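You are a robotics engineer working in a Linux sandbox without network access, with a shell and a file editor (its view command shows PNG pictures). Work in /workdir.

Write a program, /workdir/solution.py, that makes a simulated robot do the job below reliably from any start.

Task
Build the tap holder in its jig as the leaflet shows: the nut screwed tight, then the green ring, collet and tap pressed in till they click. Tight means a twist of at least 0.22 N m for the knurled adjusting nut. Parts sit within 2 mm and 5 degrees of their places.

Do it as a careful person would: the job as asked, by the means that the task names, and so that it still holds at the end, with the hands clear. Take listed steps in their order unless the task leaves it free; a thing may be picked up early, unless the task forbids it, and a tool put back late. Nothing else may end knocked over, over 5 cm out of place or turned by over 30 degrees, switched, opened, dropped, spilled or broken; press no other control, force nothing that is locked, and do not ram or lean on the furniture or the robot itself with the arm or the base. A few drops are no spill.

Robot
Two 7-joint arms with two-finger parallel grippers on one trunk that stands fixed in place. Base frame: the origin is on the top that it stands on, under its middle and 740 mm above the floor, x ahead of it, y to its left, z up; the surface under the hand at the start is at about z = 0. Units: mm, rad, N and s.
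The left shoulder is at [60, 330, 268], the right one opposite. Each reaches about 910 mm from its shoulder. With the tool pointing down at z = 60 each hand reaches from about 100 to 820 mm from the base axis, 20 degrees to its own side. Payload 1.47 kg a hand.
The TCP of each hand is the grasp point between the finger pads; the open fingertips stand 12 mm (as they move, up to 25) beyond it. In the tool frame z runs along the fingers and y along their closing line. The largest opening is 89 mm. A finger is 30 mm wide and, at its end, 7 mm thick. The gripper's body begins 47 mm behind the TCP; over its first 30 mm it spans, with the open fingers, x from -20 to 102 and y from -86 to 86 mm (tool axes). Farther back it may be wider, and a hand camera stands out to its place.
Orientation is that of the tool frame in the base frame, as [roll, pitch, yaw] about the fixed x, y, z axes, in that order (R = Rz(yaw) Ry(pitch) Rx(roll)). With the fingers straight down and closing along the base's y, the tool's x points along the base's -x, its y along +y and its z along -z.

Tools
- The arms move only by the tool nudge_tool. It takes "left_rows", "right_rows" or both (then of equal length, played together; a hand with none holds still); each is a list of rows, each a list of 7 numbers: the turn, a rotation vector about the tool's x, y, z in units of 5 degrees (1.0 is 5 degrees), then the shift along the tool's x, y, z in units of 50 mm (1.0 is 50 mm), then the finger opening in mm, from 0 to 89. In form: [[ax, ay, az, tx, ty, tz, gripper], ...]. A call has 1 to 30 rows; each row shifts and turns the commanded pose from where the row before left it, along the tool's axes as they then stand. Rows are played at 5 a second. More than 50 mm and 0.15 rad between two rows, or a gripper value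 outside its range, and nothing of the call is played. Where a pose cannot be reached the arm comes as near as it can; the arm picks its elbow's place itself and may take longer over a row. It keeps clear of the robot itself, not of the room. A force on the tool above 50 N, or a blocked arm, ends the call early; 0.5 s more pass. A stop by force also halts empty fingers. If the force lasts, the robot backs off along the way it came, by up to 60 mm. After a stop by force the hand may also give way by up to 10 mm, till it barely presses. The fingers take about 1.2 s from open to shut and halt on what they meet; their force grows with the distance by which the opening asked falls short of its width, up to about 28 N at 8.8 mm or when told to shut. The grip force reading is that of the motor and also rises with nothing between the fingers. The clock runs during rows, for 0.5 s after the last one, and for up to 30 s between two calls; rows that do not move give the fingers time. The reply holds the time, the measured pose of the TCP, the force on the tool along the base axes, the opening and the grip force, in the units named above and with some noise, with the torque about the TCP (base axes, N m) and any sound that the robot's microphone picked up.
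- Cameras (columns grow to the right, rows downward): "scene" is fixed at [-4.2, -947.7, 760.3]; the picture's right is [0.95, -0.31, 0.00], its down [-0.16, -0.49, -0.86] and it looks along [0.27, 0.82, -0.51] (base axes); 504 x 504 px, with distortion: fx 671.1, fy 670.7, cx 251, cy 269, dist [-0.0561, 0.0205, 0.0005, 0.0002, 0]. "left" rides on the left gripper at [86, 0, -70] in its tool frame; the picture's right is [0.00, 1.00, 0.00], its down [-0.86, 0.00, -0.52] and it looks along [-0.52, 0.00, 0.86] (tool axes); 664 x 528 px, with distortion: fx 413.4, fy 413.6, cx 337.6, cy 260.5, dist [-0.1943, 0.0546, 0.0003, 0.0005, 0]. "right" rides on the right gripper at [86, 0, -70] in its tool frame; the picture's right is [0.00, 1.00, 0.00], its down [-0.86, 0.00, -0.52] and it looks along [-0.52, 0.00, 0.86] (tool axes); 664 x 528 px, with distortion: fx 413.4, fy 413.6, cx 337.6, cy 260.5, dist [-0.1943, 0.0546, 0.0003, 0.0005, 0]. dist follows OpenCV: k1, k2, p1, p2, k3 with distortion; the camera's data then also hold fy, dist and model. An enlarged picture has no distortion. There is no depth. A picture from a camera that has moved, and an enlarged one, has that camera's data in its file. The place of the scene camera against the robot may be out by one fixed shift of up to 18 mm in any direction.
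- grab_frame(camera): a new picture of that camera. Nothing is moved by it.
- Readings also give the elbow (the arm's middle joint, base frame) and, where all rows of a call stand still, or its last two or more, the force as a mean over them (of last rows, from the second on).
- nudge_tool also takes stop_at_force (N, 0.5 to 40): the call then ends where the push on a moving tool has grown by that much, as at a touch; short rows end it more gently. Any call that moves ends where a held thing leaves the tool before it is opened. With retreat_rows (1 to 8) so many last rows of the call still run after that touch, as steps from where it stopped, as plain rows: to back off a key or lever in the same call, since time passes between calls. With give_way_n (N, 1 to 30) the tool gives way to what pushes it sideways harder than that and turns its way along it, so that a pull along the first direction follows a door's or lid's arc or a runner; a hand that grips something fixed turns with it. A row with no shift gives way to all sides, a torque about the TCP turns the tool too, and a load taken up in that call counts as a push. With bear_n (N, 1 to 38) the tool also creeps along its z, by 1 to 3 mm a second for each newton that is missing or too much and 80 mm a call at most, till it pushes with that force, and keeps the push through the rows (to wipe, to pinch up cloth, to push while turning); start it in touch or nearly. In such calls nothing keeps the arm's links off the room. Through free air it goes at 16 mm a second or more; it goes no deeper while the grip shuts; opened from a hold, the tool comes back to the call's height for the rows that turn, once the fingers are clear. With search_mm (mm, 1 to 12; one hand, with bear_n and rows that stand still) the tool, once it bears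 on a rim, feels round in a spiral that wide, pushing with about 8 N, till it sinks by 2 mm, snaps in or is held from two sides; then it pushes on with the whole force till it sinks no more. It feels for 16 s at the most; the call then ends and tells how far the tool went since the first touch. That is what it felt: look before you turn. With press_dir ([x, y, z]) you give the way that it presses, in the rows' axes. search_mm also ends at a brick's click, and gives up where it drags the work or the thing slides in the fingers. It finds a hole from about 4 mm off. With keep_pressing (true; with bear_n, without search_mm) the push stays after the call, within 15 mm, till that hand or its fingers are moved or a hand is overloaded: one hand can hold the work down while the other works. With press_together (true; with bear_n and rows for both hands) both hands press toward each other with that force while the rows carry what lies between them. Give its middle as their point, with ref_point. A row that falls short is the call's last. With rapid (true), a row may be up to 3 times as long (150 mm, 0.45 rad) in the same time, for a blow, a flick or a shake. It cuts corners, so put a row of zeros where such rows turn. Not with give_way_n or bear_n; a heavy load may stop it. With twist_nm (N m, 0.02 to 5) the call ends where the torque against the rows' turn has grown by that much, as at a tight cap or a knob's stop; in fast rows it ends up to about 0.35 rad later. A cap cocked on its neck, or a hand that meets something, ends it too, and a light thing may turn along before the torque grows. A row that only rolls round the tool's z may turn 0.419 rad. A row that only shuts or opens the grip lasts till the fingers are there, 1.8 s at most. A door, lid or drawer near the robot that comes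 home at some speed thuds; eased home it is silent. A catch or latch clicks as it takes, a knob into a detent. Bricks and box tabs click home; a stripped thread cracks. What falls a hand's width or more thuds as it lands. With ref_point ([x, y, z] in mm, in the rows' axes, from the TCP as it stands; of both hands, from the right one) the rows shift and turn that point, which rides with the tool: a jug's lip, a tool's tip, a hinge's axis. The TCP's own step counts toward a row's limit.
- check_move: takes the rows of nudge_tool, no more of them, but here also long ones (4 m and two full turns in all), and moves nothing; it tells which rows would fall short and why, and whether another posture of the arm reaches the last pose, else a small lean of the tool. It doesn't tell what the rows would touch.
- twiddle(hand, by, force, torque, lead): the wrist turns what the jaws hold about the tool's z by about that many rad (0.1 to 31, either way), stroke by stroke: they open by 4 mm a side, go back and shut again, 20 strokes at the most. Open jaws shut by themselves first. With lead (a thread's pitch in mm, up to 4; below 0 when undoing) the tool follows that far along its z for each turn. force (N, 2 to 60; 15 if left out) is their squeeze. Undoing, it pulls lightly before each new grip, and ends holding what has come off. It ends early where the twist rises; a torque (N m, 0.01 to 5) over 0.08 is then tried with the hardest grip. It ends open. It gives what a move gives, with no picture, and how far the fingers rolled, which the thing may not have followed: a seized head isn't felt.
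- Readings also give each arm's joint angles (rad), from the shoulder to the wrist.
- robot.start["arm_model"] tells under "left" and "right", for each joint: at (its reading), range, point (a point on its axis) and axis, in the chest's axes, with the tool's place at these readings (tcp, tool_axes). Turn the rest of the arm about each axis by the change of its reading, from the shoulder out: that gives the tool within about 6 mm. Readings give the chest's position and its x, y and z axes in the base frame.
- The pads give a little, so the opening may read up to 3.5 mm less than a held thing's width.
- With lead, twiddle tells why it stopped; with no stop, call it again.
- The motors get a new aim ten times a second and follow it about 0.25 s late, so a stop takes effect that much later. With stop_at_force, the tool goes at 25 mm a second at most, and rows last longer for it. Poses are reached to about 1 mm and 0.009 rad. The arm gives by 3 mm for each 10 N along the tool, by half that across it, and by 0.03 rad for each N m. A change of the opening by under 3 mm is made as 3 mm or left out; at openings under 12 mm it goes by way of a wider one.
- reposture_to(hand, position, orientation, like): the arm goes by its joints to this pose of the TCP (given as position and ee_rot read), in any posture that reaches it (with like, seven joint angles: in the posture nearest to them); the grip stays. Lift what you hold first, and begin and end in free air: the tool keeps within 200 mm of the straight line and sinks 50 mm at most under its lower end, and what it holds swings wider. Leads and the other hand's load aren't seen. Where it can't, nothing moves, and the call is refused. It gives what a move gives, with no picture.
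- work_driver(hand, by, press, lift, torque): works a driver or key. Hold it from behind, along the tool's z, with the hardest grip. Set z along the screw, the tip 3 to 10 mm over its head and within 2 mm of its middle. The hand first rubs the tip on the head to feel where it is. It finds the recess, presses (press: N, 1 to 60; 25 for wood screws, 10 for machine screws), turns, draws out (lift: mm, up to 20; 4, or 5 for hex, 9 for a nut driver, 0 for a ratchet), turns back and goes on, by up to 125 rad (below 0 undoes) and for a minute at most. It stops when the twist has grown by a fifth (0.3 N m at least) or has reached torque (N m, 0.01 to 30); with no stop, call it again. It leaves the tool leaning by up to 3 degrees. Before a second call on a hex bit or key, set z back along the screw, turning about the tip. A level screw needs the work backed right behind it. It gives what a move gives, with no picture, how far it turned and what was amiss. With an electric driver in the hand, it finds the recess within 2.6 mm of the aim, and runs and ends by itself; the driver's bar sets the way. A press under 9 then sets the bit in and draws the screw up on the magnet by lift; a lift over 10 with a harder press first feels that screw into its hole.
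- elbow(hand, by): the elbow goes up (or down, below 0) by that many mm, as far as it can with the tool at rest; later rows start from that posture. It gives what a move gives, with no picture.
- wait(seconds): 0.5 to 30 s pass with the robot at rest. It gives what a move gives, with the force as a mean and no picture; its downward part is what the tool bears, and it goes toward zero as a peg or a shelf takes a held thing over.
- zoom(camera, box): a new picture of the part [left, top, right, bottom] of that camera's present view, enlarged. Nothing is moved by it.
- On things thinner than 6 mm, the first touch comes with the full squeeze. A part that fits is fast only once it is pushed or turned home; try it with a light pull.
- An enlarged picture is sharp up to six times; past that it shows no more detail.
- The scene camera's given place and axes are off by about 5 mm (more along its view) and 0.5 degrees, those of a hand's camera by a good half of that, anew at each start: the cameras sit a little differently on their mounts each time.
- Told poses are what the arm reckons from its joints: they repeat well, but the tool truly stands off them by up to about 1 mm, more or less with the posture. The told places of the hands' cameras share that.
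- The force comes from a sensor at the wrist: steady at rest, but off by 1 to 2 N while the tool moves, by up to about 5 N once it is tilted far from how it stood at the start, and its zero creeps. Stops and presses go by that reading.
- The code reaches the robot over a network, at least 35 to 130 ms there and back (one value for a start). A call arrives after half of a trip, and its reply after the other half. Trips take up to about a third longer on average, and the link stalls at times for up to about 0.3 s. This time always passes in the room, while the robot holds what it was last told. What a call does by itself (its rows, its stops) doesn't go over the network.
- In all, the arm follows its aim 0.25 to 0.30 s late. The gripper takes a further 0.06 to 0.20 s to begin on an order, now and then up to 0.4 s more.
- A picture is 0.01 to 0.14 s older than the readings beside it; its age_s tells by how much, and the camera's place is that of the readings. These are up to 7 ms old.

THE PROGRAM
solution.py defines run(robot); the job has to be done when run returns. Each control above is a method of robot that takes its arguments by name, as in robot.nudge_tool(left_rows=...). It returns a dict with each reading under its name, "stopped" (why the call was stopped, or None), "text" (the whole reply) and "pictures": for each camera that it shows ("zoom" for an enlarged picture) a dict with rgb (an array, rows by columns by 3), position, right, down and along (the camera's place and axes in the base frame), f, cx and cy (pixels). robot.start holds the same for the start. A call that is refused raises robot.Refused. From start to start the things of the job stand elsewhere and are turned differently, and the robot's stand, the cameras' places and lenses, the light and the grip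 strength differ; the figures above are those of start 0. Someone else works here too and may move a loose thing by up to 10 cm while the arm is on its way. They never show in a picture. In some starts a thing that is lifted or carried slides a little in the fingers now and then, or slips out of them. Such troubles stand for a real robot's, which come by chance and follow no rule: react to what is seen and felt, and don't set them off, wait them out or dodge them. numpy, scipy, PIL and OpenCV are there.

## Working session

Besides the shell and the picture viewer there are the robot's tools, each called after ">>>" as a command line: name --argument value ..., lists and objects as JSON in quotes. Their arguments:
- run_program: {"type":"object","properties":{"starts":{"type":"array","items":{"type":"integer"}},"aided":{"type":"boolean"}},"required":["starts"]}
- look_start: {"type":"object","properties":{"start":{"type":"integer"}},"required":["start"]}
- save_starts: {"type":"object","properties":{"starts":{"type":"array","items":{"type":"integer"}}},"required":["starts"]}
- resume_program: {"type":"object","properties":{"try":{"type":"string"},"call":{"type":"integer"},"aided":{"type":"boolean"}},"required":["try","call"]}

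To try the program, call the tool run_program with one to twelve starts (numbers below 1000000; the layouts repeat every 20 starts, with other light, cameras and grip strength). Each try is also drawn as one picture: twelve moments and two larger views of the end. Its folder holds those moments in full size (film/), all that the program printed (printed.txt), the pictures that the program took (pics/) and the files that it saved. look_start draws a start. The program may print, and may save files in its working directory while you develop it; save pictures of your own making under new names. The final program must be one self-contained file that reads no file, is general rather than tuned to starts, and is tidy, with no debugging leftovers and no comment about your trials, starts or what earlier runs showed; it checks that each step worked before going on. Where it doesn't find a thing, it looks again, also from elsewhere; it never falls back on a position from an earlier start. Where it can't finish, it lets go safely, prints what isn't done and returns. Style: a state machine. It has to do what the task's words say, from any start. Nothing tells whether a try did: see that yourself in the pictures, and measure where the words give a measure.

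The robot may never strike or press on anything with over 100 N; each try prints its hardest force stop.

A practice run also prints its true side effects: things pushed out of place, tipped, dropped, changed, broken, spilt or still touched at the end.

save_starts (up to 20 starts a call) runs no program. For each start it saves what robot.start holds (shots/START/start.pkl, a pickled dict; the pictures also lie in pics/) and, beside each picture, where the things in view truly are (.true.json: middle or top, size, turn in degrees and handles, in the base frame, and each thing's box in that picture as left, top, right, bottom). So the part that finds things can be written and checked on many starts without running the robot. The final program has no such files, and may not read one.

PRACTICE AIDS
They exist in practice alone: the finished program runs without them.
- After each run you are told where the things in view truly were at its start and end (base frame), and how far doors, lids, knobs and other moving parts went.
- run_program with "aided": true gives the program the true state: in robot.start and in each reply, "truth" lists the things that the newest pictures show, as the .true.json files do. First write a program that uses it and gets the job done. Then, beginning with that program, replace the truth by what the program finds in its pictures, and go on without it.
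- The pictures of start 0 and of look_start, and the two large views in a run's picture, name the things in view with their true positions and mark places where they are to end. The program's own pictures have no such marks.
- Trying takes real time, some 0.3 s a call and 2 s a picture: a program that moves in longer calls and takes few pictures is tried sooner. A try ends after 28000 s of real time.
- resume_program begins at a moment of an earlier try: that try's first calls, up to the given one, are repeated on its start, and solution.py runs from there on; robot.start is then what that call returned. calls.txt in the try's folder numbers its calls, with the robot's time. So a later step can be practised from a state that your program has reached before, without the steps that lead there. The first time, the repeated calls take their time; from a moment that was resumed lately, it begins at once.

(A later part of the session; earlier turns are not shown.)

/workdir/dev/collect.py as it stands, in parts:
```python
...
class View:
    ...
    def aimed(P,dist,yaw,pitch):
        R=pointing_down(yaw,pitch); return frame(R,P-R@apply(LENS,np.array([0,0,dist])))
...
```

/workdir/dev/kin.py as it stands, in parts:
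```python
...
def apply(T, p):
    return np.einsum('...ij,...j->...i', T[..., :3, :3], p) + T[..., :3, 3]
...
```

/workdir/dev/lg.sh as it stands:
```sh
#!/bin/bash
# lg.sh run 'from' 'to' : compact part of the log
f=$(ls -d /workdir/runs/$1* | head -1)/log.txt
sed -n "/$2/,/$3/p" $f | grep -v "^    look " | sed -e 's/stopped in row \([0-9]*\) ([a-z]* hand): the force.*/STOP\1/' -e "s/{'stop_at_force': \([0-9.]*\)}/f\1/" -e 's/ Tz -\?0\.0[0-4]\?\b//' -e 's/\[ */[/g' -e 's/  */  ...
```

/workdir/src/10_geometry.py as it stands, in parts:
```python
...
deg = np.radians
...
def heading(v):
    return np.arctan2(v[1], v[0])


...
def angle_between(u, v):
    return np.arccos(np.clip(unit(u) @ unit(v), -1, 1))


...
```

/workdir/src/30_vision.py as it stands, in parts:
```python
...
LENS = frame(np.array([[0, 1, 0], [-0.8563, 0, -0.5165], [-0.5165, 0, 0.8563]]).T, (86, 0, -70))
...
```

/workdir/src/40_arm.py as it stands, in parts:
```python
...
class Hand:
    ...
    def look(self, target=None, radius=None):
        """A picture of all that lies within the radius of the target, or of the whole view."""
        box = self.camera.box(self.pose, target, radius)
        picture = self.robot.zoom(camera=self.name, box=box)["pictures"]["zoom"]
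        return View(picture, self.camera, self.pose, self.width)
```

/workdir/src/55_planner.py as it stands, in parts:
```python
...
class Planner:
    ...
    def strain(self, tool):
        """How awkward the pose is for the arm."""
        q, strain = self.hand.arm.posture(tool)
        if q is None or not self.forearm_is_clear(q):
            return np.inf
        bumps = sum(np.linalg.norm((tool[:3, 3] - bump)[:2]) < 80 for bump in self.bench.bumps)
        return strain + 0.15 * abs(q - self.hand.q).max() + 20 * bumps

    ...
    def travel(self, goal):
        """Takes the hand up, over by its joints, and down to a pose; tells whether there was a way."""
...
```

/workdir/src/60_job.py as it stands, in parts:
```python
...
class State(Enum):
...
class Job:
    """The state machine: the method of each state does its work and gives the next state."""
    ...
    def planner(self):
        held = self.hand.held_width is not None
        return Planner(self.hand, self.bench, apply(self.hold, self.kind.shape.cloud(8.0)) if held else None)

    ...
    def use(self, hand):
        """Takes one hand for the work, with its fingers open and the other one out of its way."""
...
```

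View /workdir/runs/040_start209/film.png

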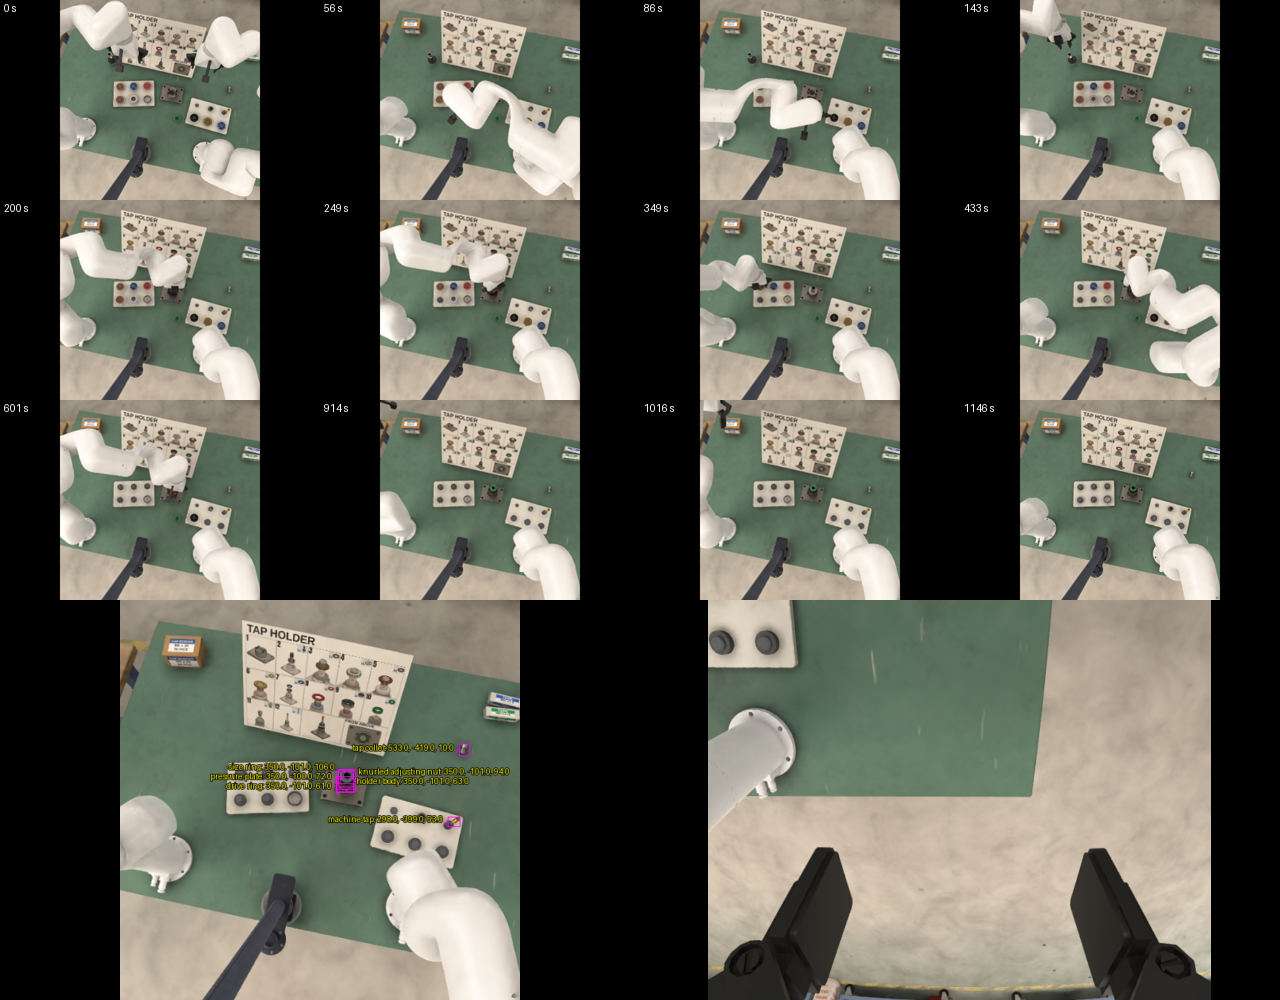

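```bash
cd /workdir && N=60 W=200 dev/lg.sh 040_start209 'FIND collet call 662' 'FINISH'; N=30 W=250 dev/lg.sh 040_start209 'TAKE_STOCK holder' 'GRASP'; grep -n "take_stock" runs/040_start209/log.txt | head -3 | cut -c1-900; tail -25 runs/040_start209/calls.txt
```

```text
== FIND collet call 662 clock 1118 tries 14 real 1199 cpu 138
 #663 l repos n0 [497. 539. 200.9] r[-0. -12. 90.] w88.8 F [0.3 -1. 0.9] 
 #665 l n2 [496.6 539.8 135.6] r[-0. -12. 90.] w88.8 F [0.3 0. 0.7] 
 #667 l n2 [495.8 539.2 199.8] r[-0. -12. 89.9] w88.8 F [0.1 0.3 0.6] 
 #668 l repos n0 [477.6 638. 200.6] r[0. 0.1 -59.9] w88.8 F [-0.2 0.3 0.8] 
 #670 l n2 [477.2 637.6 146. ] r[-0. 0.1 -60. ] w88.8 F [0.2 0.3 1.1] 
 fit collet [496.2 625.1 15.5] ax[0.03 0.72 0.69] (0.25 0.38) moved [0.48 0.79 -0.03]
 make_out None t0.9
 !! the collet isn't where it seemed to be
 #672 l n2 [477.1 637.8 199.7] r[-0. 0.1 -60. ] w88.8 F [0.3 0.2 0.2] 
 #673 l repos n0 [440.8 700.3 265.6] r[-0. 0. -60.] w88.8 F [0.2 0.1 0.4] 
 #675 l repos n0 [582.8 670.4 264.9] r[1.5 1.6 -147.2] w88.8 F [-21. 3.1 -0.7] Tz 1.24 
 OFF [-8.7 10.3 -0.8] q [-0.53 0.52 -0.08 1.24 0.07 1.36 -0.04] '[-0.92, -0.384, -0.298, 1.906, -0.112, 1.606, -1.203]\nright_elbow: [8.9, -289.0, 558.0]\nchest position: [-0.2, 0.0, 267.9]\nchest axe
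 #677 l n1 [582.5 669.9 265.6] r[1.1 1.3 -146.8] w88.8 F [-36.6 7.8 -0.5] Tz 2.48 
 OFF [-9. 9.8 -0.1] q [-0.52 0.52 -0.09 1.23 0.07 1.37 -0.03] ", -289.0, 558.0]\nleft joints allow a turn about the tool's z of: [3.142, -3.316]\nchest position: [-0.3, 0.0, 267.9]\nchest axes: [[1.0,
 #678 l repos n0 [593.4 652.4 268.7] r[1.5 2. -153.7] w88.8 F [-0.6 -11.4 1.5] Tz -1.56 stopped (left hand): the force on the tool passed its limit stops so far: 1, the hardest at 98 N
 !! find: stopped (left hand): the force on the tool passed its limit at 98 N (the readings are from after the stop); the commanded pose is now the measured one
== RECOVER collet call 678 clock 1142 tries 15 real 1216 cpu 140
 #679 l n1 [592.5 653.9 270.2] r[0.9 2.2 -153.9] w88.8 F [-1.4 -7.5 -0.1] Tz -0.6 stops so far: 1, the hardest at 98 N
== FIND collet call 679 clock 1143 tries 16 real 1216 cpu 140
== FINISH collet call 679 clock 1143 tries 17 real 1216 cpu 140
== TAKE_STOCK holder body call 65 clock 106 tries 1 real 139 cpu 26
 spot holder body holder body [478. 277.3 49.1] ax[-0. -0. 1.] (0.86 0.77) t7.1
 spot green ring green ring [217.9 -153.6 5.7] ax[-0.01 0. 1. ] (0.89 0.99) t3.7
 spot collet collet [192.6 606.3 13.5] ax[-0.09 0.81 0.57] (0.00 0.00) t5.4
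 take_stock drive ring [273. 102.1 24.5] ax[-0.04 0.01 1. ] (0.56 0.99); collet [192.6 606.3 13.5] ax[-0.09 0.81 0.57] (0.00 0.00) t16.7
== FIND holder body call 65 clock 106 tries 2 real 195 cpu 43
 #66 l n3 [365.3 -126.9 200.1] r[-0.1 -12. 120. ] w88.8 F [0.9 -0.1 -0.8] 
 #67 l repos n0 [497.2 243.9 200.4] r[0.1 -0.1 119.8] w88.8 F [0.5 0.2 -0.4] 
 #69 l n1 [496.8 244.6 184.5] r[0.1 -0.1 119.8] w88.8 F [0.5 0.1 -0.2] 
 #71 l n3 [496.6 244.8 269.4] r[0.1 -0.1 119.8] w88.8 F [0.3 -0.2 -0.2] 
 #72 l repos n0 [511. 296.8 269.8] r[0.1 0. -150. ] w88.8 F [0.7 -0.3 -0.1] 
 #74 l n3 [510.7 296.5 184. ] r[0.1 -0.1 -150.1] w88.8 F [0.5 0. -0.3] 
 fit holder body [479.2 277.9 47.8] ax[-0. 0. 1.] (0.80 0.73) moved [0. -0.01 0.01]
 make_out holder body [479.2 277.9 47.8] ax[-0. 0. 1.] (0.80 0.73) t1.9
== GRASP holder body call 75 clock 136 tries 2 real 214 cpu 45
74:    take_stock drive ring [273.  102.1  24.5] ax[-0.04  0.01  1.  ] (0.56 0.99); collet [192.6 606.3  13.5] ax[-0.09  0.81  0.57] (0.00 0.00) t16.7
592:    take_stock collet [422.4 643.6  15.9] ax[ 0.08  0.9  -0.42] (0.00 0.00) t3.0
629:    take_stock collet [540.1 611.3  13.5] ax[-0.09  0.81  0.57] (0.00 0.00) t4.2
656 1108.5 s reposture_to
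657 1111.3 s reposture_to
658 1111.4 s zoom
659 1113.3 s reposture_to
660 1113.5 s zoom
661 1118.0 s reposture_to
662 1118.1 s zoom
663 1125.7 s reposture_to
664 1125.7 s check_move
665 1127.6 s nudge_tool
666 1127.7 s zoom
667 1128.9 s nudge_tool
668 1133.3 s reposture_to
669 1133.4 s check_move
670 1134.5 s nudge_tool
671 1134.6 s zoom
672 1136.7 s nudge_tool
673 1137.7 s reposture_to
674 1137.8 s zoom
675 1140.4 s reposture_to
676 1140.5 s check_move
677 1141.3 s nudge_tool
678 1142.5 s reposture_to
679 1143.3 s nudge_tool
680 1146.0 s reposture_to
```

```bash
cd /workdir && cat src/30*; ls shots | head -50; ls -la runs | tail -40; find runs -name rec.pkl | wc -l; du -sh runs
```

```text
# ---------------------------------------------------------------- seeing

LENS = frame(np.array([[0, 1, 0], [-0.8563, 0, -0.5165], [-0.5165, 0, 0.8563]]).T, (86, 0, -70))

# Tints as log(red / green) and log(blue / green), taken from grey.
TINTS = {MAT: (-0.24, -0.10), COPPER: (0.38, -0.27), GOLD: (0.22, -0.71), RED: (1.05, -0.07),
         BLUE: (-0.47, 0.54), GREEN: (-0.74, -0.43)}


def tint_and_light(rgb):
    c = np.log(np.asarray(rgb, np.float32) + 6)
    return c[..., ::2] - c[..., 1:2], c.mean(-1)


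def ramp(x, zero, one):
    return np.clip((x - zero) / (one - zero), 0, 1)


def gradients(rgb):
    """The edge strength of each pixel, and the same as a complex number at twice the edge's angle."""
    image = cv2.GaussianBlur(np.sqrt(rgb.astype(np.float32) / 255), (0, 0), 0.6)
    slope = (cv2.Sobel(image, -1, 1, 0) + 1j * cv2.Sobel(image, -1, 0, 1)) / 8
    return (abs(slope) ** 2).sum(-1), -(slope ** 2).sum(-1)


class Camera:
    """A hand's camera: its lens, how it truly sits on its mount, and its colour cast."""

    def __init__(self, picture):
        self.f, self.centre = picture["f"], np.array([picture["cx"], picture["cy"]])
        self.size, self.barrel = np.array(picture["rgb"].shape[1::-1]), picture["dist"][0]
        self.mount = np.eye(4)
        tint, light = tint_and_light(cv2.blur(picture["rgb"], (5, 5)))
        on_mat = tint.mean(-1) < -0.11
        self.grey, self.light = np.median(tint[on_mat], 0) - TINTS[MAT], np.median(light[on_mat])

    def box(self, tool, target, radius):
        if target is None:
            return [0, 0, *self.size.tolist()]
        p = apply(np.linalg.inv(tool @ LENS @ self.mount), target)
        u = p[:2] / p[2]
        half = np.minimum(self.f * radius / p[2] * self.size / self.size[1], self.size / 2)
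        middle = np.clip(self.centre + self.f * u * (1 + self.barrel * min(u @ u, 0.6)), half, self.size - half)
        return np.r_[middle - half, middle + half].round().astype(int).tolist()

    def colours(self, rgb):
        """How well each pixel goes with each colour, from 0 to 1."""
        tint, light = tint_and_light(rgb)
        tint, maps = tint - self.grey, {}
        for colour, pure in TINTS.items():
            strength = np.clip(tint @ pure / np.dot(pure, pure), 0.75, 1.3 if colour == MAT else 1.7)
            miss = np.linalg.norm(tint - strength[..., None] * pure, axis=-1)
            maps[colour] = ramp(miss / (0.05 + 0.16 * np.linalg.norm(pure)), 1.6, 0.8)
        on_mat = maps[MAT] > 0.9
        light = light - (np.median(light[on_mat]) if on_mat.mean() > 0.1 else self.light)
        grey = ramp(np.linalg.norm(tint, axis=-1), 0.28, 0.16) * (1 - maps[MAT])
        maps[PALE] = grey * ramp(light, 0.2, 0.45)
        maps[STEEL] = grey * ramp(light, -1.2, -0.7) * (1 - 0.7 * maps[PALE])
        maps[SHINY] = grey
        maps[DARK] = ramp(light, -0.3, -0.8) * ramp(np.linalg.norm(tint, axis=-1), 0.4, 0.25) * (1 - maps[MAT])
        return np.float32([maps[colour] for colour in sorted(maps)])


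class View:
    """One picture from a hand, and what it tells about shapes in given poses."""

    def __init__(self, picture, camera, tool, opening):
        axes = np.array([picture["right"], picture["down"], picture["along"]]).T
        self.told = frame(Rotation.from_matrix(axes).as_matrix(), picture["position"])
        self.camera, self.tool, self.opening, self.rgb = camera, tool, opening, picture["rgb"]
        self.f, self.centre = picture["f"], np.array([picture["cx"], picture["cy"]])
        self.size = np.array(self.rgb.shape[1::-1])
        strength, edge = gradients(self.rgb)
        self.edge = np.dstack([edge.real, edge.imag]).astype(np.float32)
        self.faint = max(12 * np.median(strength), 4e-5)
        self.fingers = np.zeros(self.rgb.shape[:2], np.float32)
        for block in fingers(opening + 2, opening - 1)[:6]:
            cv2.fillConvexPoly(self.fingers, self.outline(apply(tool, block.corners())), 1)
        self.colours_count = self.edges_count = 1 - self.fingers
        self.streaks_count, self.scaled = False, {}

    @property
    def pose(self):
        return self.told @ self.camera.mount

    @property
    def eye(self):
        return self.pose[:3, 3]

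    def project(self, points):
        p = (points - self.eye) @ self.pose[:3, :3]
        return p[..., :2] / np.maximum(p[..., 2:], 5) * self.f + self.centre

    def outline(self, points):
        return cv2.convexHull(self.project(points).clip(-3000, 3000).astype(np.int32))

    def apart_from(self, things, colour):
        """This view, less what could be taken for a part of the colour. On a low flat top of such a colour,
        the colour counts only where there are edges."""
        known, rims, tops = np.zeros((3, *self.fingers.shape), np.float32)
        for thing in things:
            band = 3 + int((2 + 0.02 * thing.shape.size) * self.f / np.linalg.norm(thing.centre - self.eye))
            for solid in thing.shape.solids:
                if colour in (solid.colour, SHINY) or thing.shape in (LEAFLET, TRUNK):
                    points = apply(thing.pose, np.vstack(list(solid.surface(12.0))))
                    outline, low = self.outline(points), points[:, 2].max() < 10.1
                    cv2.fillConvexPoly(tops if low else known, outline, 1)
                    cv2.polylines(rims if low else known, [outline], True, 1, band)
        view = copy(self)
        view.edges_count, view.scaled = self.edges_count * (1 - known) * (1 - rims), {}
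        busy = cv2.GaussianBlur(np.linalg.norm(self.edge, axis=-1) * view.edges_count, (0, 0), 5)
        view.colours_count = self.colours_count * (1 - known) * np.where(tops + rims, ramp(busy, 2e-4, 1.2e-3), 1)
        return view

    def with_streaks(self):
        """This view, with polished steel told by its streaks; close up, it mirrors the mat as much as it is grey."""
        view = copy(self)
        view.streaks_count, view.scaled = True, {}
        return view

    def bearings(self, points, tangents):
        """The directions of edges in the picture, as complex numbers."""
        return unit(self.project(points + 0.01 * tangents) - self.project(points)) @ (1, 1j)

    def shows(self, points, screens=()):
        """Whether each point is in the picture, and neither behind a finger nor behind one of the screens."""
        pixel = self.project(points)
        column, row = pixel.clip(0, self.size - 1).astype(int).T
        past_fingers = (abs(apply(np.linalg.inv(self.tool), points)[:, 1]) < self.opening / 2 + 0.3) | (
            self.fingers[row, column] == 0)
        shown = ((pixel > 3) & (pixel < self.size - 4)).all(1) & past_fingers
        for thing in screens:
            shown[shown] = ~thing.hides(points[shown], self.eye)
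        return shown

    def maps(self, grain, place):
        """The picture's scale, edge directions and colours, coarse enough for errors of `grain` at the place."""
        depth = max((place - self.eye) @ self.pose[:3, 2], 50)
        level_of_detail = min(round(3 * np.log2(2.5 / grain * depth / self.f)), 0)
        if level_of_detail not in self.scaled:
            scale = 2 ** (level_of_detail / 3)
            rgb = cv2.resize(self.rgb, None, fx=scale, fy=scale, interpolation=cv2.INTER_AREA)
            colours_count, edges_count = (cv2.resize(mask, rgb.shape[1::-1], interpolation=cv2.INTER_NEAREST)
                                          for mask in (self.colours_count, self.edges_count))
            colours, (strength, edge) = self.camera.colours(rgb), gradients(rgb)
            if self.streaks_count:
                busy = ramp(cv2.GaussianBlur(strength, (0, 0), 2), 2e-4, 1.5e-3)
                colours[SHINY] = np.maximum(0.4 * colours[SHINY], busy * (0.7 + 0.3 * colours[SHINY]))
            strength, real, imag = (cv2.GaussianBlur(a, (0, 0), 1.0) for a in (strength, edge.real, edge.imag))
            directions = np.float32([real, imag] / (strength + 1.2e-4))
            layers = np.vstack([colours * colours_count, directions * edges_count])
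            self.scaled[level_of_detail] = scale, np.pad(layers, ((0, 0), (1, 1), (1, 1)))
        return self.scaled[level_of_detail]

    def sampler(self, places, offsets, grain):
        """A function that reads layers of the maps at each offset from each place."""
        scale, layers = self.maps(grain, places.mean(0))
        rows, columns = layers.shape[1:]
        lens = self.pose[:3, :3] @ np.array([[self.f * scale, 0, 0], [0, self.f * scale, 0],
                                             [*(self.centre + 0.5) * scale + 1, 1]])
        a, b = np.float32((places - self.eye) @ lens).T, np.float32(offsets @ lens).T
        near = 1 / np.maximum(a[2, :, None] + b[2], 5)
        column = ((a[0, :, None] + b[0]) * near).clip(0, columns - 1).astype(np.int32)
        row = ((a[1, :, None] + b[1]) * near).clip(0, rows - 1).astype(np.int32)
        at = row * columns + column
        return lambda layer, which: layers.take(at[:, which] + np.int32(layer) * (rows * columns))

    def score(self, shape, attitude, places, grain):
        """How well the picture goes with the shape in this attitude at each of the places."""
        place, R = places.mean(0), attitude[:3, :3]
        eye = (self.eye - place - attitude[:3, 3]) @ R - shape.middle
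        bearing = heading(eye) if shape.round else round(heading(eye) * 3) / 3
        marks = shape.marks(0 if shape.round else bearing, round(np.arcsin(unit(eye)[2]) * 12) / 12,
                            1.5 ** round(np.log(np.linalg.norm(eye)) / np.log(1.5)))
        if shape.round:
            R = R @ turn(Z, bearing)
        points, tangents, patches, colours = marks
        offsets, count = np.vstack([points, patches]) @ R.T + attitude[:3, 3], len(points)
        doubled = self.bearings(place + offsets[:count], tangents @ R.T) ** 2 / count
        read = self.sampler(places, offsets, grain)
        edges = read(-2, slice(count)) @ doubled.real + read(-1, slice(count)) @ doubled.imag
        return edges + 0.4 * read(colours, slice(count, None)).mean(1)

    def tinted(self, colour, places, radius):
        """The share of the picture round each place that has this colour."""
        around = grid(*[np.linspace(-radius, radius, 7)] * 2, [0])
        return self.sampler(places, around, 2.5)(colour, slice(None)).mean(1)

    def match(self, points, tangents, reach):
        """Looks across each edge of a shape for edges in the picture. Gives, in mm at the point: the
        direction across, the distances to the best few edges, their strengths, and a pixel's size."""
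        pixel, across = self.project(points), self.bearings(points, tangents) * 1j
        grain = (points - self.eye) @ self.pose[:3, 2] / self.f
        steps = span(-1, 1, 0.5 / (reach / grain.mean() + 2.5)) * (reach / grain.mean() + 2.5)
        path = (pixel @ (1, 1j))[:, None] + across[:, None] * steps
        edge = cv2.remap(self.edge, np.float32(path.real), np.float32(path.imag), cv2.INTER_CUBIC) @ (1, 1j)
        along = np.maximum((edge * -across[:, None].conj() ** 2).real, 0)
        power = along ** 3 / (abs(edge) ** 2 + 1e-18)
        before, here, after = power[:, :-2], power[:, 1:-1], power[:, 2:]
        peaks = np.where((here >= before) & (here > after), here / (here + self.faint), 0)
        exact = steps[1:-1] + (steps[1] - steps[0]) * np.clip(
            (after - before) / (4 * here - 2 * before - 2 * after + 1e-12), -0.5, 0.5)
        best = np.argsort(-peaks * np.exp(-(steps[1:-1] / steps[-1]) ** 2), 1)[:, :6]
        normal = np.c_[across.real, across.imag]
        inward = np.c_[normal, -(normal * (pixel - self.centre)).sum(1) / self.f] @ self.pose[:3, :3].T
        return inward, np.take_along_axis(exact, best, 1) * grain[:, None], np.take_along_axis(peaks, best, 1), grain


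@dataclass(eq=False)
class Thing:
    """A shape in a pose, and how well the pictures went with that."""
    shape: Shape
    pose: np.ndarray
    outline: float = 0.0
    colour: float = 0.0

    @property
    def quality(self):
        return lead_over_chance(self) + 0.4 * self.colour

    @property
    def centre(self):
        return apply(self.pose, self.shape.middle)

    @property
    def axis(self):
        return self.pose[:3, 2]

    def cloud(self, step):
        return apply(self.pose, self.shape.cloud(step))

    def hides(self, points, eye):
        own = np.linalg.inv(self.pose)
        return self.shape.hides(apply(own, points), apply(own, eye))


def search(views, shape, attitudes, places, grain):
    """For each attitude and each cell of the places, the pose that goes best with the views, after its score."""
    if not len(places):
        return
    cell = 0.3 * min(np.linalg.norm(view.eye - places.mean(0)) for view in views)
    cells = np.unique(((places - places.min(0)) // cell) @ (1, 100, 10000), return_inverse=True)[1]
    for spots in (places[cells == i] for i in range(cells.max() + 1)):
        shown = np.array([view.shows(spots + attitudes[0][:3, 3]) for view in views])
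        for attitude in attitudes if shown.any() else ():
            score = sum(view.score(shape, attitude, spots, grain) * s for view, s in zip(views, shown) if s.any())
            score = score / (shown.sum(0) + 0.3)
            yield score.max(), shifted(attitude, spots[score.argmax()])


def best_few(shape, scored, count):
    """The poses with the best scores, of those that differ from each other."""
    poses, probes = [], np.array([[0, 0, 0], [0, 0, shape.size], [shape.size / 2 * (not shape.round), 0, 0]])
    for _, pose in sorted(scored, key=lambda s: -s[0])[:400]:
        if all(abs(apply(pose, probes) - apply(other, probes)).max() > shape.size * 0.3 for other in poses):
            poses.append(pose)
    return poses[:count]


def showing(views, place):
    return [view for view in views if view.shows(place[None])[0]]


def nudged(origin, axes, change):
    return shifted(about(origin, turn(axes @ change[3:], 1.0)), axes @ change[:3])


def align(views, shape, pose, spread, reach, axes=np.eye(3), pivot=None, screens=()):
    """Fits the shape's edges to those in the views. `spread` tells how far the pose may be out, in three
    shifts along the axes and three turns round the pivot, which is a point of the shape or else its middle."""
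    thing, total = Thing(shape, pose), np.zeros(6)
    for stage in (1.0, 0.6, 0.3):
        parts, outlines = [], []
        origin = thing.centre if pivot is None else apply(thing.pose, pivot)
        for view in views:
            points, tangents = shape.edges(apply(np.linalg.inv(thing.pose), view.eye), 300)
            worth = np.where(abs(tangents[:, 2]) > 0.9, shape.stoutness, 1)
            points, tangents = apply(thing.pose, points), tangents @ thing.pose[:3, :3].T
            shown = view.shows(points, screens)
            outlines.append(max(worth[shown].sum(), 0.6 * worth.sum()))
            if shown.sum() > 10:
                inward, gaps, strengths, grain = view.match(points[shown], tangents[shown], reach * stage)
                levers = np.c_[inward @ axes, np.cross(points[shown] - origin, inward) @ axes]
                fine = np.maximum(0.7 * grain, shape.rough + 0.09 * (len(views) > 1))
                parts.append((levers * spread, gaps, strengths, fine, worth[shown]))
        if not parts:
            return thing
        rows, gaps, strengths, fine, worth = map(np.concatenate, zip(*parts))
        change = np.zeros(6)
        for share in np.linspace(0.6, 0.25 if stage > 0.5 else 0.0, 6):
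            width = np.maximum(reach * stage * share, fine)
            pull = strengths * np.exp(-0.5 * ((gaps - (rows @ change)[:, None]) / width[:, None]) ** 2)
            weight = pull.sum(1) / (pull.sum(1) + 0.25) / width ** 2 / 4
            wanted = (pull * gaps).sum(1) / (pull.sum(1) + 1e-9)
            change = np.linalg.solve(rows.T @ (rows * weight[:, None]) + np.eye(6),
                                     rows.T @ (weight * wanted) - total)
        total += change
        pull = strengths * np.exp(-0.5 * ((gaps - (rows @ change)[:, None]) / (1.5 * fine[:, None])) ** 2)
        thing = Thing(shape, nudged(origin, axes, change * spread) @ thing.pose,
                      pull.max(1) @ worth / sum(outlines))
    thing.colour = np.mean([colour_share(view, thing, screens) for view in views])
    return thing


def colour_share(view, thing, screens):
    """How well the thing's faces have their colours in the view."""
    points, colours = thing.shape.patches(apply(np.linalg.inv(thing.pose), view.eye), 80)
    points = apply(thing.pose, points)
    shown = view.shows(points, screens)
    if not shown.any():
        return 0.0
    place = thing.centre[None]
    return view.sampler(place, points[shown] - place, 1.0)(colours[shown], slice(None)).mean()


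def lead_over_chance(thing):
    """How much more of a thing's outline shows than chance would give; bare steel is easily mistaken."""
    steel = {TAP.shape: 0.36, COLLET.shape: 0.52, DRIVE_RING.shape: 0.33 + 0.27 * ramp(abs(thing.axis[2]), 0.99, 0.8)}
    return thing.outline - steel.get(thing.shape, 0.42)


def is_sure(thing):
    return thing is not None and lead_over_chance(thing) > 0 and thing.colour > (0.2 if thing.outline > 0.55 else 0.35)


def fit_mount(views, thing):
    """Sets the camera's mount so that its views agree on where a level thing stands; gives the thing."""
    probes, seen = some(12, thing.shape.cloud(10.0))[0], {}
    for view in views:
        fit = align([view], thing.shape, thing.pose, [8, 8, 4, 0.01, 0.01, 0.05], 12)
        fit = align([view], thing.shape, fit.pose, [2, 2, 3, 0.01, 0.01, 0.02], 3)
        if is_sure(fit):
            seen[view] = view.project(apply(fit.pose, probes))
    if len(seen) < 4:
        return None

    def placed(change):
        views[0].camera.mount = nudged(np.zeros(3), np.eye(3), change[:6] * np.repeat([2.5, 0.005], 3))
        return Thing(thing.shape, thing.pose @ flat(*change[6:8], 0, change[8]))

    def misfit(change):
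        points = apply(placed(change).pose, probes)
        return np.r_[change[:6], np.ravel([(view.project(points) - pixels) / view.f / 0.006
                                           for view, pixels in seen.items()])]

    return placed(least_squares(misfit, np.zeros(9), loss="soft_l1").x)
0
1
10
11
12
13
14
15
16
17
18
19
2
3
4
5
6
7
8
9
drwxr-xr-x   2 agent agent 4096 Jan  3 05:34 030_start110
drwxr-xr-x   2 agent agent 4096 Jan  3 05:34 030_start111
drwxr-xr-x   2 agent agent 4096 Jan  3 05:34 031_start108
drwxr-xr-x   2 agent agent 4096 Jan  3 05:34 031_start115
drwxr-xr-x   2 agent agent 4096 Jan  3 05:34 031_start117
drwxr-xr-x   2 agent agent 4096 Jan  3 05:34 031_start118
drwxr-xr-x   2 agent agent 4096 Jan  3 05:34 031_start119
drwxr-xr-x   2 agent agent 4096 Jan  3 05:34 031_start120
drwxr-xr-x   2 agent agent 4096 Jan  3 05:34 031_start124
drwxr-xr-x   2 agent agent 4096 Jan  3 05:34 031_start127
drwxr-xr-x   2 agent agent 4096 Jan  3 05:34 032_start119
drwxr-xr-x   2 agent agent 4096 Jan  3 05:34 033_start141
drwxr-xr-x   2 agent agent 4096 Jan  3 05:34 033_start143
drwxr-xr-x   2 agent agent 4096 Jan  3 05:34 033_start145
drwxr-xr-x   2 agent agent 4096 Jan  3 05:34 033_start146
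drwxr-xr-x   2 agent agent 4096 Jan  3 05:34 033_start149
drwxr-xr-x   2 agent agent 4096 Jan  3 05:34 033_start150
drwxr-xr-x   2 agent agent 4096 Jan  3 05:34 033_start153
drwxr-xr-x   2 agent agent 4096 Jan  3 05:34 033_start156
drwxr-xr-x   2 agent agent 4096 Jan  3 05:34 034_start146
drwxr-xr-x   2 agent agent 4096 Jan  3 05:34 035_start145
drwxr-xr-x   2 agent agent 4096 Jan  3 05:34 036_start149
drwxr-xr-x   2 agent agent 4096 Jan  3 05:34 037_start162
drwxr-xr-x   2 agent agent 4096 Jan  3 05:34 037_start164
drwxr-xr-x   2 agent agent 4096 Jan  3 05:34 037_start167
drwxr-xr-x   2 agent agent 4096 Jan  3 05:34 037_start168
drwxr-xr-x   2 agent agent 4096 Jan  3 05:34 037_start171
drwxr-xr-x   2 agent agent 4096 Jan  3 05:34 037_start172
drwxr-xr-x   2 agent agent 4096 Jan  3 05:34 037_start174
drwxr-xr-x   2 agent agent 4096 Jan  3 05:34 037_start177
drwxr-xr-x   2 agent agent 4096 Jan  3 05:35 038_start177
drwxr-xr-x   2 agent agent 4096 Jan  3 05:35 039_start167
drwxr-xr-x   2 agent agent 4096 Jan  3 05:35 040_start203
drwxr-xr-x   2 agent agent 4096 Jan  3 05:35 040_start205
drwxr-xr-x   2 agent agent 4096 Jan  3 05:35 040_start209
drwxr-xr-x   2 agent agent 4096 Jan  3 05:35 040_start210
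drwxr-xr-x   2 agent agent 4096 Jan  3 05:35 040_start213
drwxr-xr-x   2 agent agent 4096 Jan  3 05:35 040_start215
drwxr-xr-x   2 agent agent 4096 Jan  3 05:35 040_start216
drwxr-xr-x   2 agent agent 4096 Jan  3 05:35 040_start219
65
1.9G	runs
```

```bash
cd /workdir && ls shots/0 shots/0/pics; python3 -c "
import cv2, numpy as np, glob
ims=[cv2.resize(cv2.imread(glob.glob(f'shots/{i}/pics/*scene.png')[0]),(400,400)) for i in range(20)]
for i,m in enumerate(ims): cv2.putText(m,str(i),(5,25),0,0.9,(0,0,255),2)
cv2.imwrite('view/a.png',np.vstack([np.hstack(ims[r*5:r*5+5]) for r in range(4)]))
"; find runs -name rec.pkl | tr '\n' ' '
```

```text
shots/0:
pics
start.pkl

shots/0/pics:
000_left.json
000_left.png
000_left.true.json
000_right.json
000_right.png
000_right.true.json
000_scene.json
000_scene.png
000_scene.true.json
runs/038_start177/rec.pkl runs/032_start119/rec.pkl runs/023_start47/rec.pkl runs/021_start43/rec.pkl runs/018_start41/rec.pkl runs/025_start65/rec.pkl runs/023_start46/rec.pkl runs/024_start46/rec.pkl runs/033_start145/rec.pkl runs/020_start43/rec.pkl runs/040_start203/rec.pkl runs/023_start40/rec.pkl runs/022_start41/rec.pkl runs/030_start110/rec.pkl runs/024_start44/rec.pkl runs/030_start101/rec.pkl runs/033_start141/rec.pkl runs/030_start106/rec.pkl runs/040_start215/rec.pkl runs/025_start68/rec.pkl runs/028_start65/rec.pkl runs/020_start46/rec.pkl runs/026_start8/rec.pkl runs/030_start100/rec.pkl runs/025_start61/rec.pkl runs/031_start108/rec.pkl runs/024_start41/rec.pkl runs/023_start44/rec.pkl runs/030_start111/rec.pkl runs/030_start103/rec.pkl runs/035_start145/rec.pkl runs/040_start216/rec.pkl runs/028_start72/rec.pkl runs/020_start41/rec.pkl runs/023_start53/rec.pkl runs/033_start143/rec.pkl runs/031_start118/rec.pkl runs/025_start69/rec.pkl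 runs/019_start41/rec.pkl runs/033_start150/rec.pkl runs/028_start73/rec.pkl runs/028_start82/rec.pkl runs/040_start210/rec.pkl runs/039_start167/rec.pkl runs/036_start149/rec.pkl runs/037_start177/rec.pkl runs/023_start42/rec.pkl runs/031_start117/rec.pkl runs/040_start213/rec.pkl runs/027_start8/rec.pkl runs/031_start127/rec.pkl runs/024_start43/rec.pkl runs/026_start20/rec.pkl runs/028_start76/rec.pkl runs/028_start67/rec.pkl runs/031_start115/rec.pkl runs/023_start54/rec.pkl runs/033_start149/rec.pkl runs/034_start146/rec.pkl runs/040_start205/rec.pkl runs/025_start67/rec.pkl runs/025_start73/rec.pkl runs/020_start44/rec.pkl runs/023_start43/rec.pkl runs/030_start109/rec.pkl 
```

View /workdir/view/a.png

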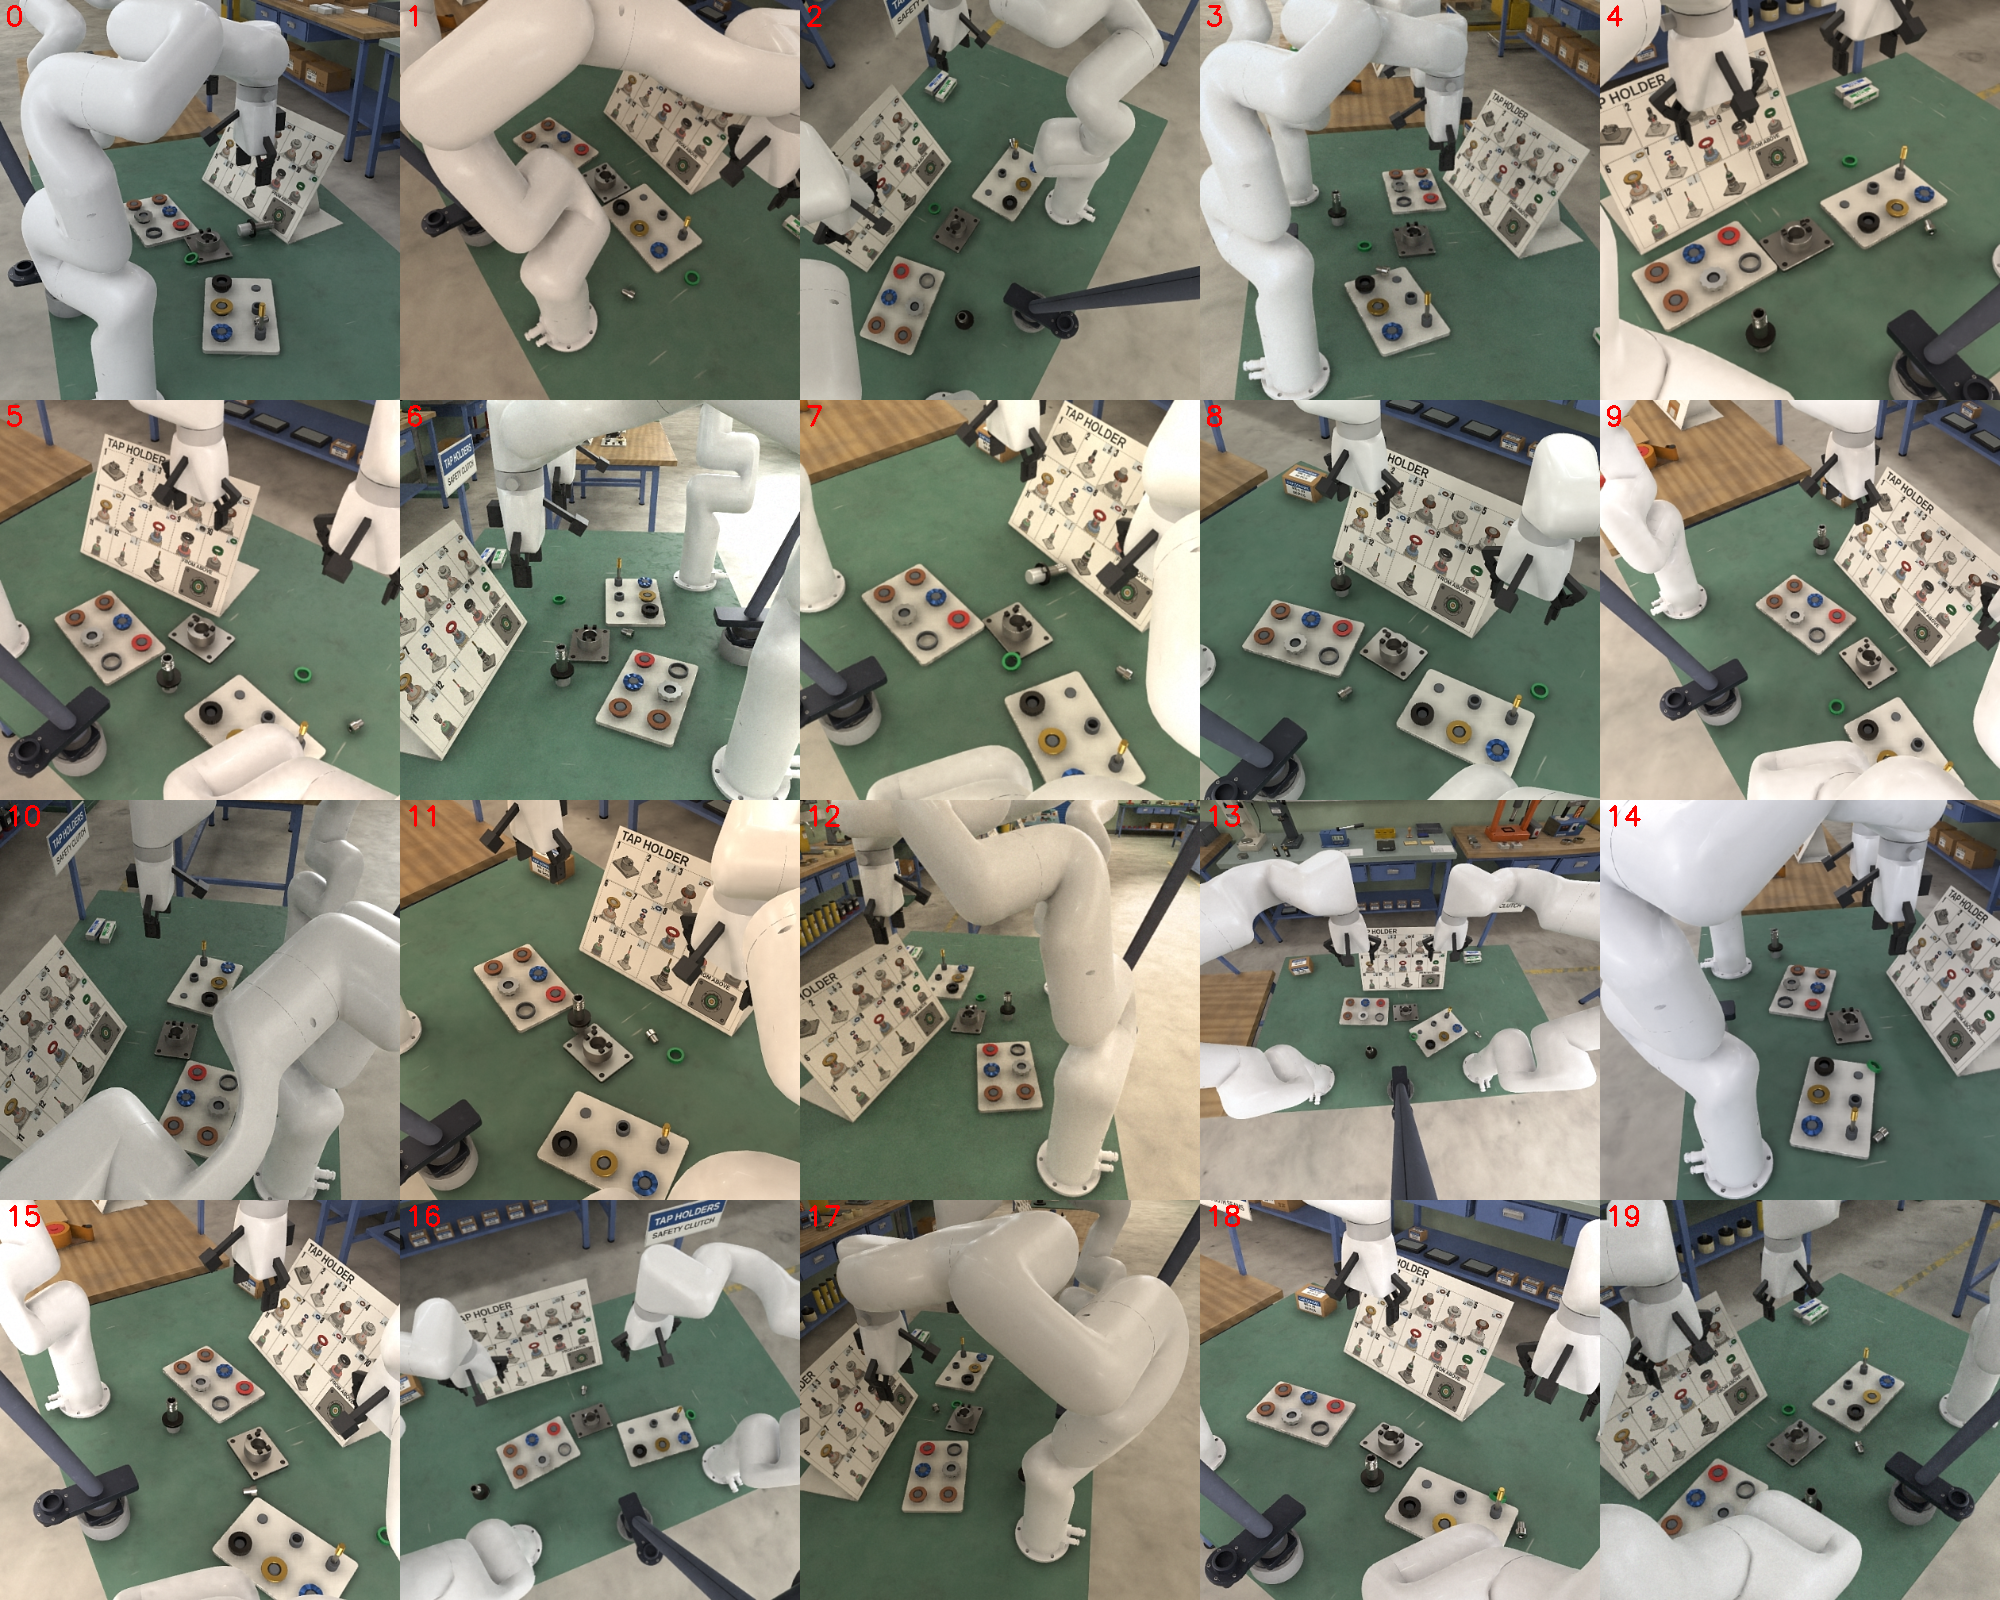

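```bash
cd /workdir && cat dev/build.py dev/x_drop.py; cat src/00* src/10* | head -120
```

```text
"""build.py [final] [stop=expr] [resume=rundir:call]"""
import glob,sys,pickle
src=''.join(open(f).read() for f in sorted(glob.glob('/workdir/src/*.py')))
A=dict(a.split('=',1) if '=' in a else (a,1) for a in sys.argv[1:])
if 'final' not in A:
    opt=''
    if 'stop' in A: opt+='def STOP(job, state): return %s\n'%A['stop']
    if 'resume' in A:
        d,c=A['resume'].split(':'); R=pickle.load(open(glob.glob('/workdir/runs/%s*/rec.pkl'%d)[0],'rb'))
        st={h:dict(p,rgb=p['rgb']) for h,p in R['start'].items()}
        pickle.dump(dict(start=st,call=int(c),mark=R['marks'][int(c)]),open('/workdir/dev/resume.pkl','wb'))
        import zlib,base64
        opt+='import zlib,base64\nRESUME=zlib.decompress(base64.b64decode(%r))\n'%base64.b64encode(zlib.compress(open('/workdir/dev/resume.pkl','rb').read()))
    if 'extra' in A: opt+=open(A['extra']).read()
    src+=open('/workdir/dev/tail.py').read().replace('#OPTIONS',opt)
open('/workdir/solution.py','w').write(src); compile(src,'s','exec'); print(len(src.split('\n')),'lines')
_ins, _lu0 = Job.insert, Job.line_up
_plan = {}
def _drop(job):
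    h = job.hand; log('    DROP', job.kind.name, h.pose[:3, 3])
    job.robot.nudge_tool(**{h.name + '_rows': [[0, 0, 0, 0, 0, 0, h.width + 10]] * 4})
    h.move(h.aim)
def _i(self):
    if not _plan:
        _plan['rng'] = rng = np.random.default_rng(int(self.robot.start['pictures']['left']['rgb'].sum()))
        w = np.array([2.5, 2.5, 1.5, 1.5, 1.5, .7, .7, 1, .7, 1, .7, 2.])
        for k in rng.choice(np.arange(1, 13), 4, replace=False, p=w / w.sum()): _plan[int(k)] = int(rng.choice(3, p=[.4, .45, .15]))
        log('PLAN', _plan)
    mode = _plan.get(len(self.steps))
    if mode in (0, 1):
        del _plan[len(self.steps)]
        if mode == 1:
            m, rim = self.mouth(); h = self.hand; s = _plan['rng'].uniform(.15, .85); z = rim + 35 + h.pose[2, 3] - self.held_height()
            goal = raised(shifted(h.aim, (m.pose - h.aim)[:3, 3] * (s, s, 0)), z)
            self.planner.glide(goal)
        _drop(self)
    return _ins(self)
def _l(self):
    if _plan.get(len(self.steps)) == 2:
        del _plan[len(self.steps)]; _drop(self)
    return _lu0(self)
Job.insert, Job.line_up = _i, _l
"""Builds the tap holder in its jig. Lengths are in mm, angles in rad, forces in N."""

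from copy import copy
from dataclasses import dataclass
from enum import Enum, auto
from functools import cache
from itertools import islice

import cv2
import numpy as np
from scipy.optimize import least_squares
from scipy.spatial import KDTree
from scipy.spatial.transform import Rotation

# ---------------------------------------------------------------- geometry

X, Y, Z = np.eye(3)
deg = np.radians


def unit(v):
    v = np.asarray(v, float)
    return v / np.maximum(np.linalg.norm(v, axis=-1, keepdims=True), 1e-12)


def turn(axis, angle):
    return Rotation.from_rotvec(np.multiply.outer(angle, axis)).as_matrix()


def frame(R=np.eye(3), p=(0, 0, 0)):
    T = np.zeros(np.shape(p)[:-1] + (4, 4))
    T[..., :3, :3], T[..., :3, 3], T[..., 3, 3] = R, p, 1
    return T


def flat(x, y, z=0.0, yaw=0.0):
    """The pose of a thing that stands level."""
    return frame(turn(Z, yaw), (x, y, z))


def shifted(T, by):
    return frame(T[:3, :3], T[:3, 3] + by)


def raised(T, height):
    return shifted(T, Z * max(height - T[2, 3], 0))


def about(origin, R):
    """A rotation round a point."""
    return frame(R, origin - R @ origin)


def apply(T, p):
    return np.einsum("...ij,...j->...i", T[..., :3, :3], p) + T[..., :3, 3]


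def wrap(angle, period=2 * np.pi):
    return (angle + period / 2) % period - period / 2


def heading(v):
    return np.arctan2(v[1], v[0])


def level(angle):
    return np.array([np.cos(angle), np.sin(angle), 0.0])


def angle_between(u, v):
    return np.arccos(np.clip(unit(u) @ unit(v), -1, 1))


def swing(u, v):
    """The shortest rotation that takes direction u to direction v."""
    return turn(unit(np.cross(u, v)), angle_between(u, v))


def rotation_between(A, B):
    """The rotation vector, in A's axes, that takes pose A's axes to pose B's."""
    return Rotation.from_matrix(A[:3, :3].T @ B[:3, :3]).as_rotvec()


def angle_from(A, B):
    return np.linalg.norm(rotation_between(A, B))


def between(A, B, step, sweep):
    """Poses on the straight way from A to B, at most `step` and `sweep` apart; B is the last."""
    spin, shift = rotation_between(A, B), B[:3, 3] - A[:3, 3]
    count = int(np.ceil(max(np.linalg.norm(shift) / step, np.linalg.norm(spin) / sweep, 0.5)))
    shares = np.arange(1, count + 1) / count
    return list(frame(A[:3, :3] @ turn(spin, shares), A[:3, 3] + np.outer(shares, shift)))


def grid(*axes):
    return np.stack([g.ravel() for g in np.meshgrid(*axes, indexing="ij")], -1)


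def span(low, high, step):
    return np.linspace(low, high, int(np.ceil((high - low) / step)) + 1)


def segment(a, b, step):
    """Points along a straight edge, and their tangents."""
    count = max(int(np.linalg.norm(b - a) / step), 1)
    return a + np.outer((np.arange(count) + 0.5) / count, b - a), np.tile(unit(b - a), (count, 1))


def some(count, *arrays):
    """At most `count` rows of the arrays, spread evenly."""
    keep = np.random.default_rng(0).permutation(len(arrays[0]))[:count]
    return [a[keep] for a in arrays]


class Turned:
    """A solid of revolution round an upright axis; its profile of (r, z) rises on the outside."""

    def __init__(self, colour, profile, at=(0, 0)):
        self.colour, self.profile, self.at = colour, np.array(profile, float), np.array([*at, 0.0])
```

```bash
cd /workdir && cat > dev/x_room.py <<'EOF'
def _survey(self):
    out = {}
    for hand in self.hands:
        self.use(hand)
        s = hand.side
        for eye, target in (((330, s*330, 480), (700, s*750, 200)), ((450, s*250, 480), (500, s*900, 200)), ((330, s*330, 480), (50, s*900, 150))):
            d = np.subtract(target, eye); yaw = heading(d); pitch = angle_between(d, -Z) - deg(31)
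            best = None
            for yw in (yaw, yaw + np.pi):
                for p in (pitch, -pitch, -pitch - deg(62)):
                    T = aimed(np.array(target, float), np.linalg.norm(d), yw, p)
                    if np.linalg.norm(apply(T, LENS[:3, 3]) - eye) < 30 and self.planner.strain(T) < np.inf:
                        best = best or T is not None and [T]
            if best and self.planner.travel(best[0]):
                v = hand.look()
    return State.END
Job.survey = _survey
EOF
python3 dev/build.py extra=dev/x_room.py
```

```text
1991 lines
```

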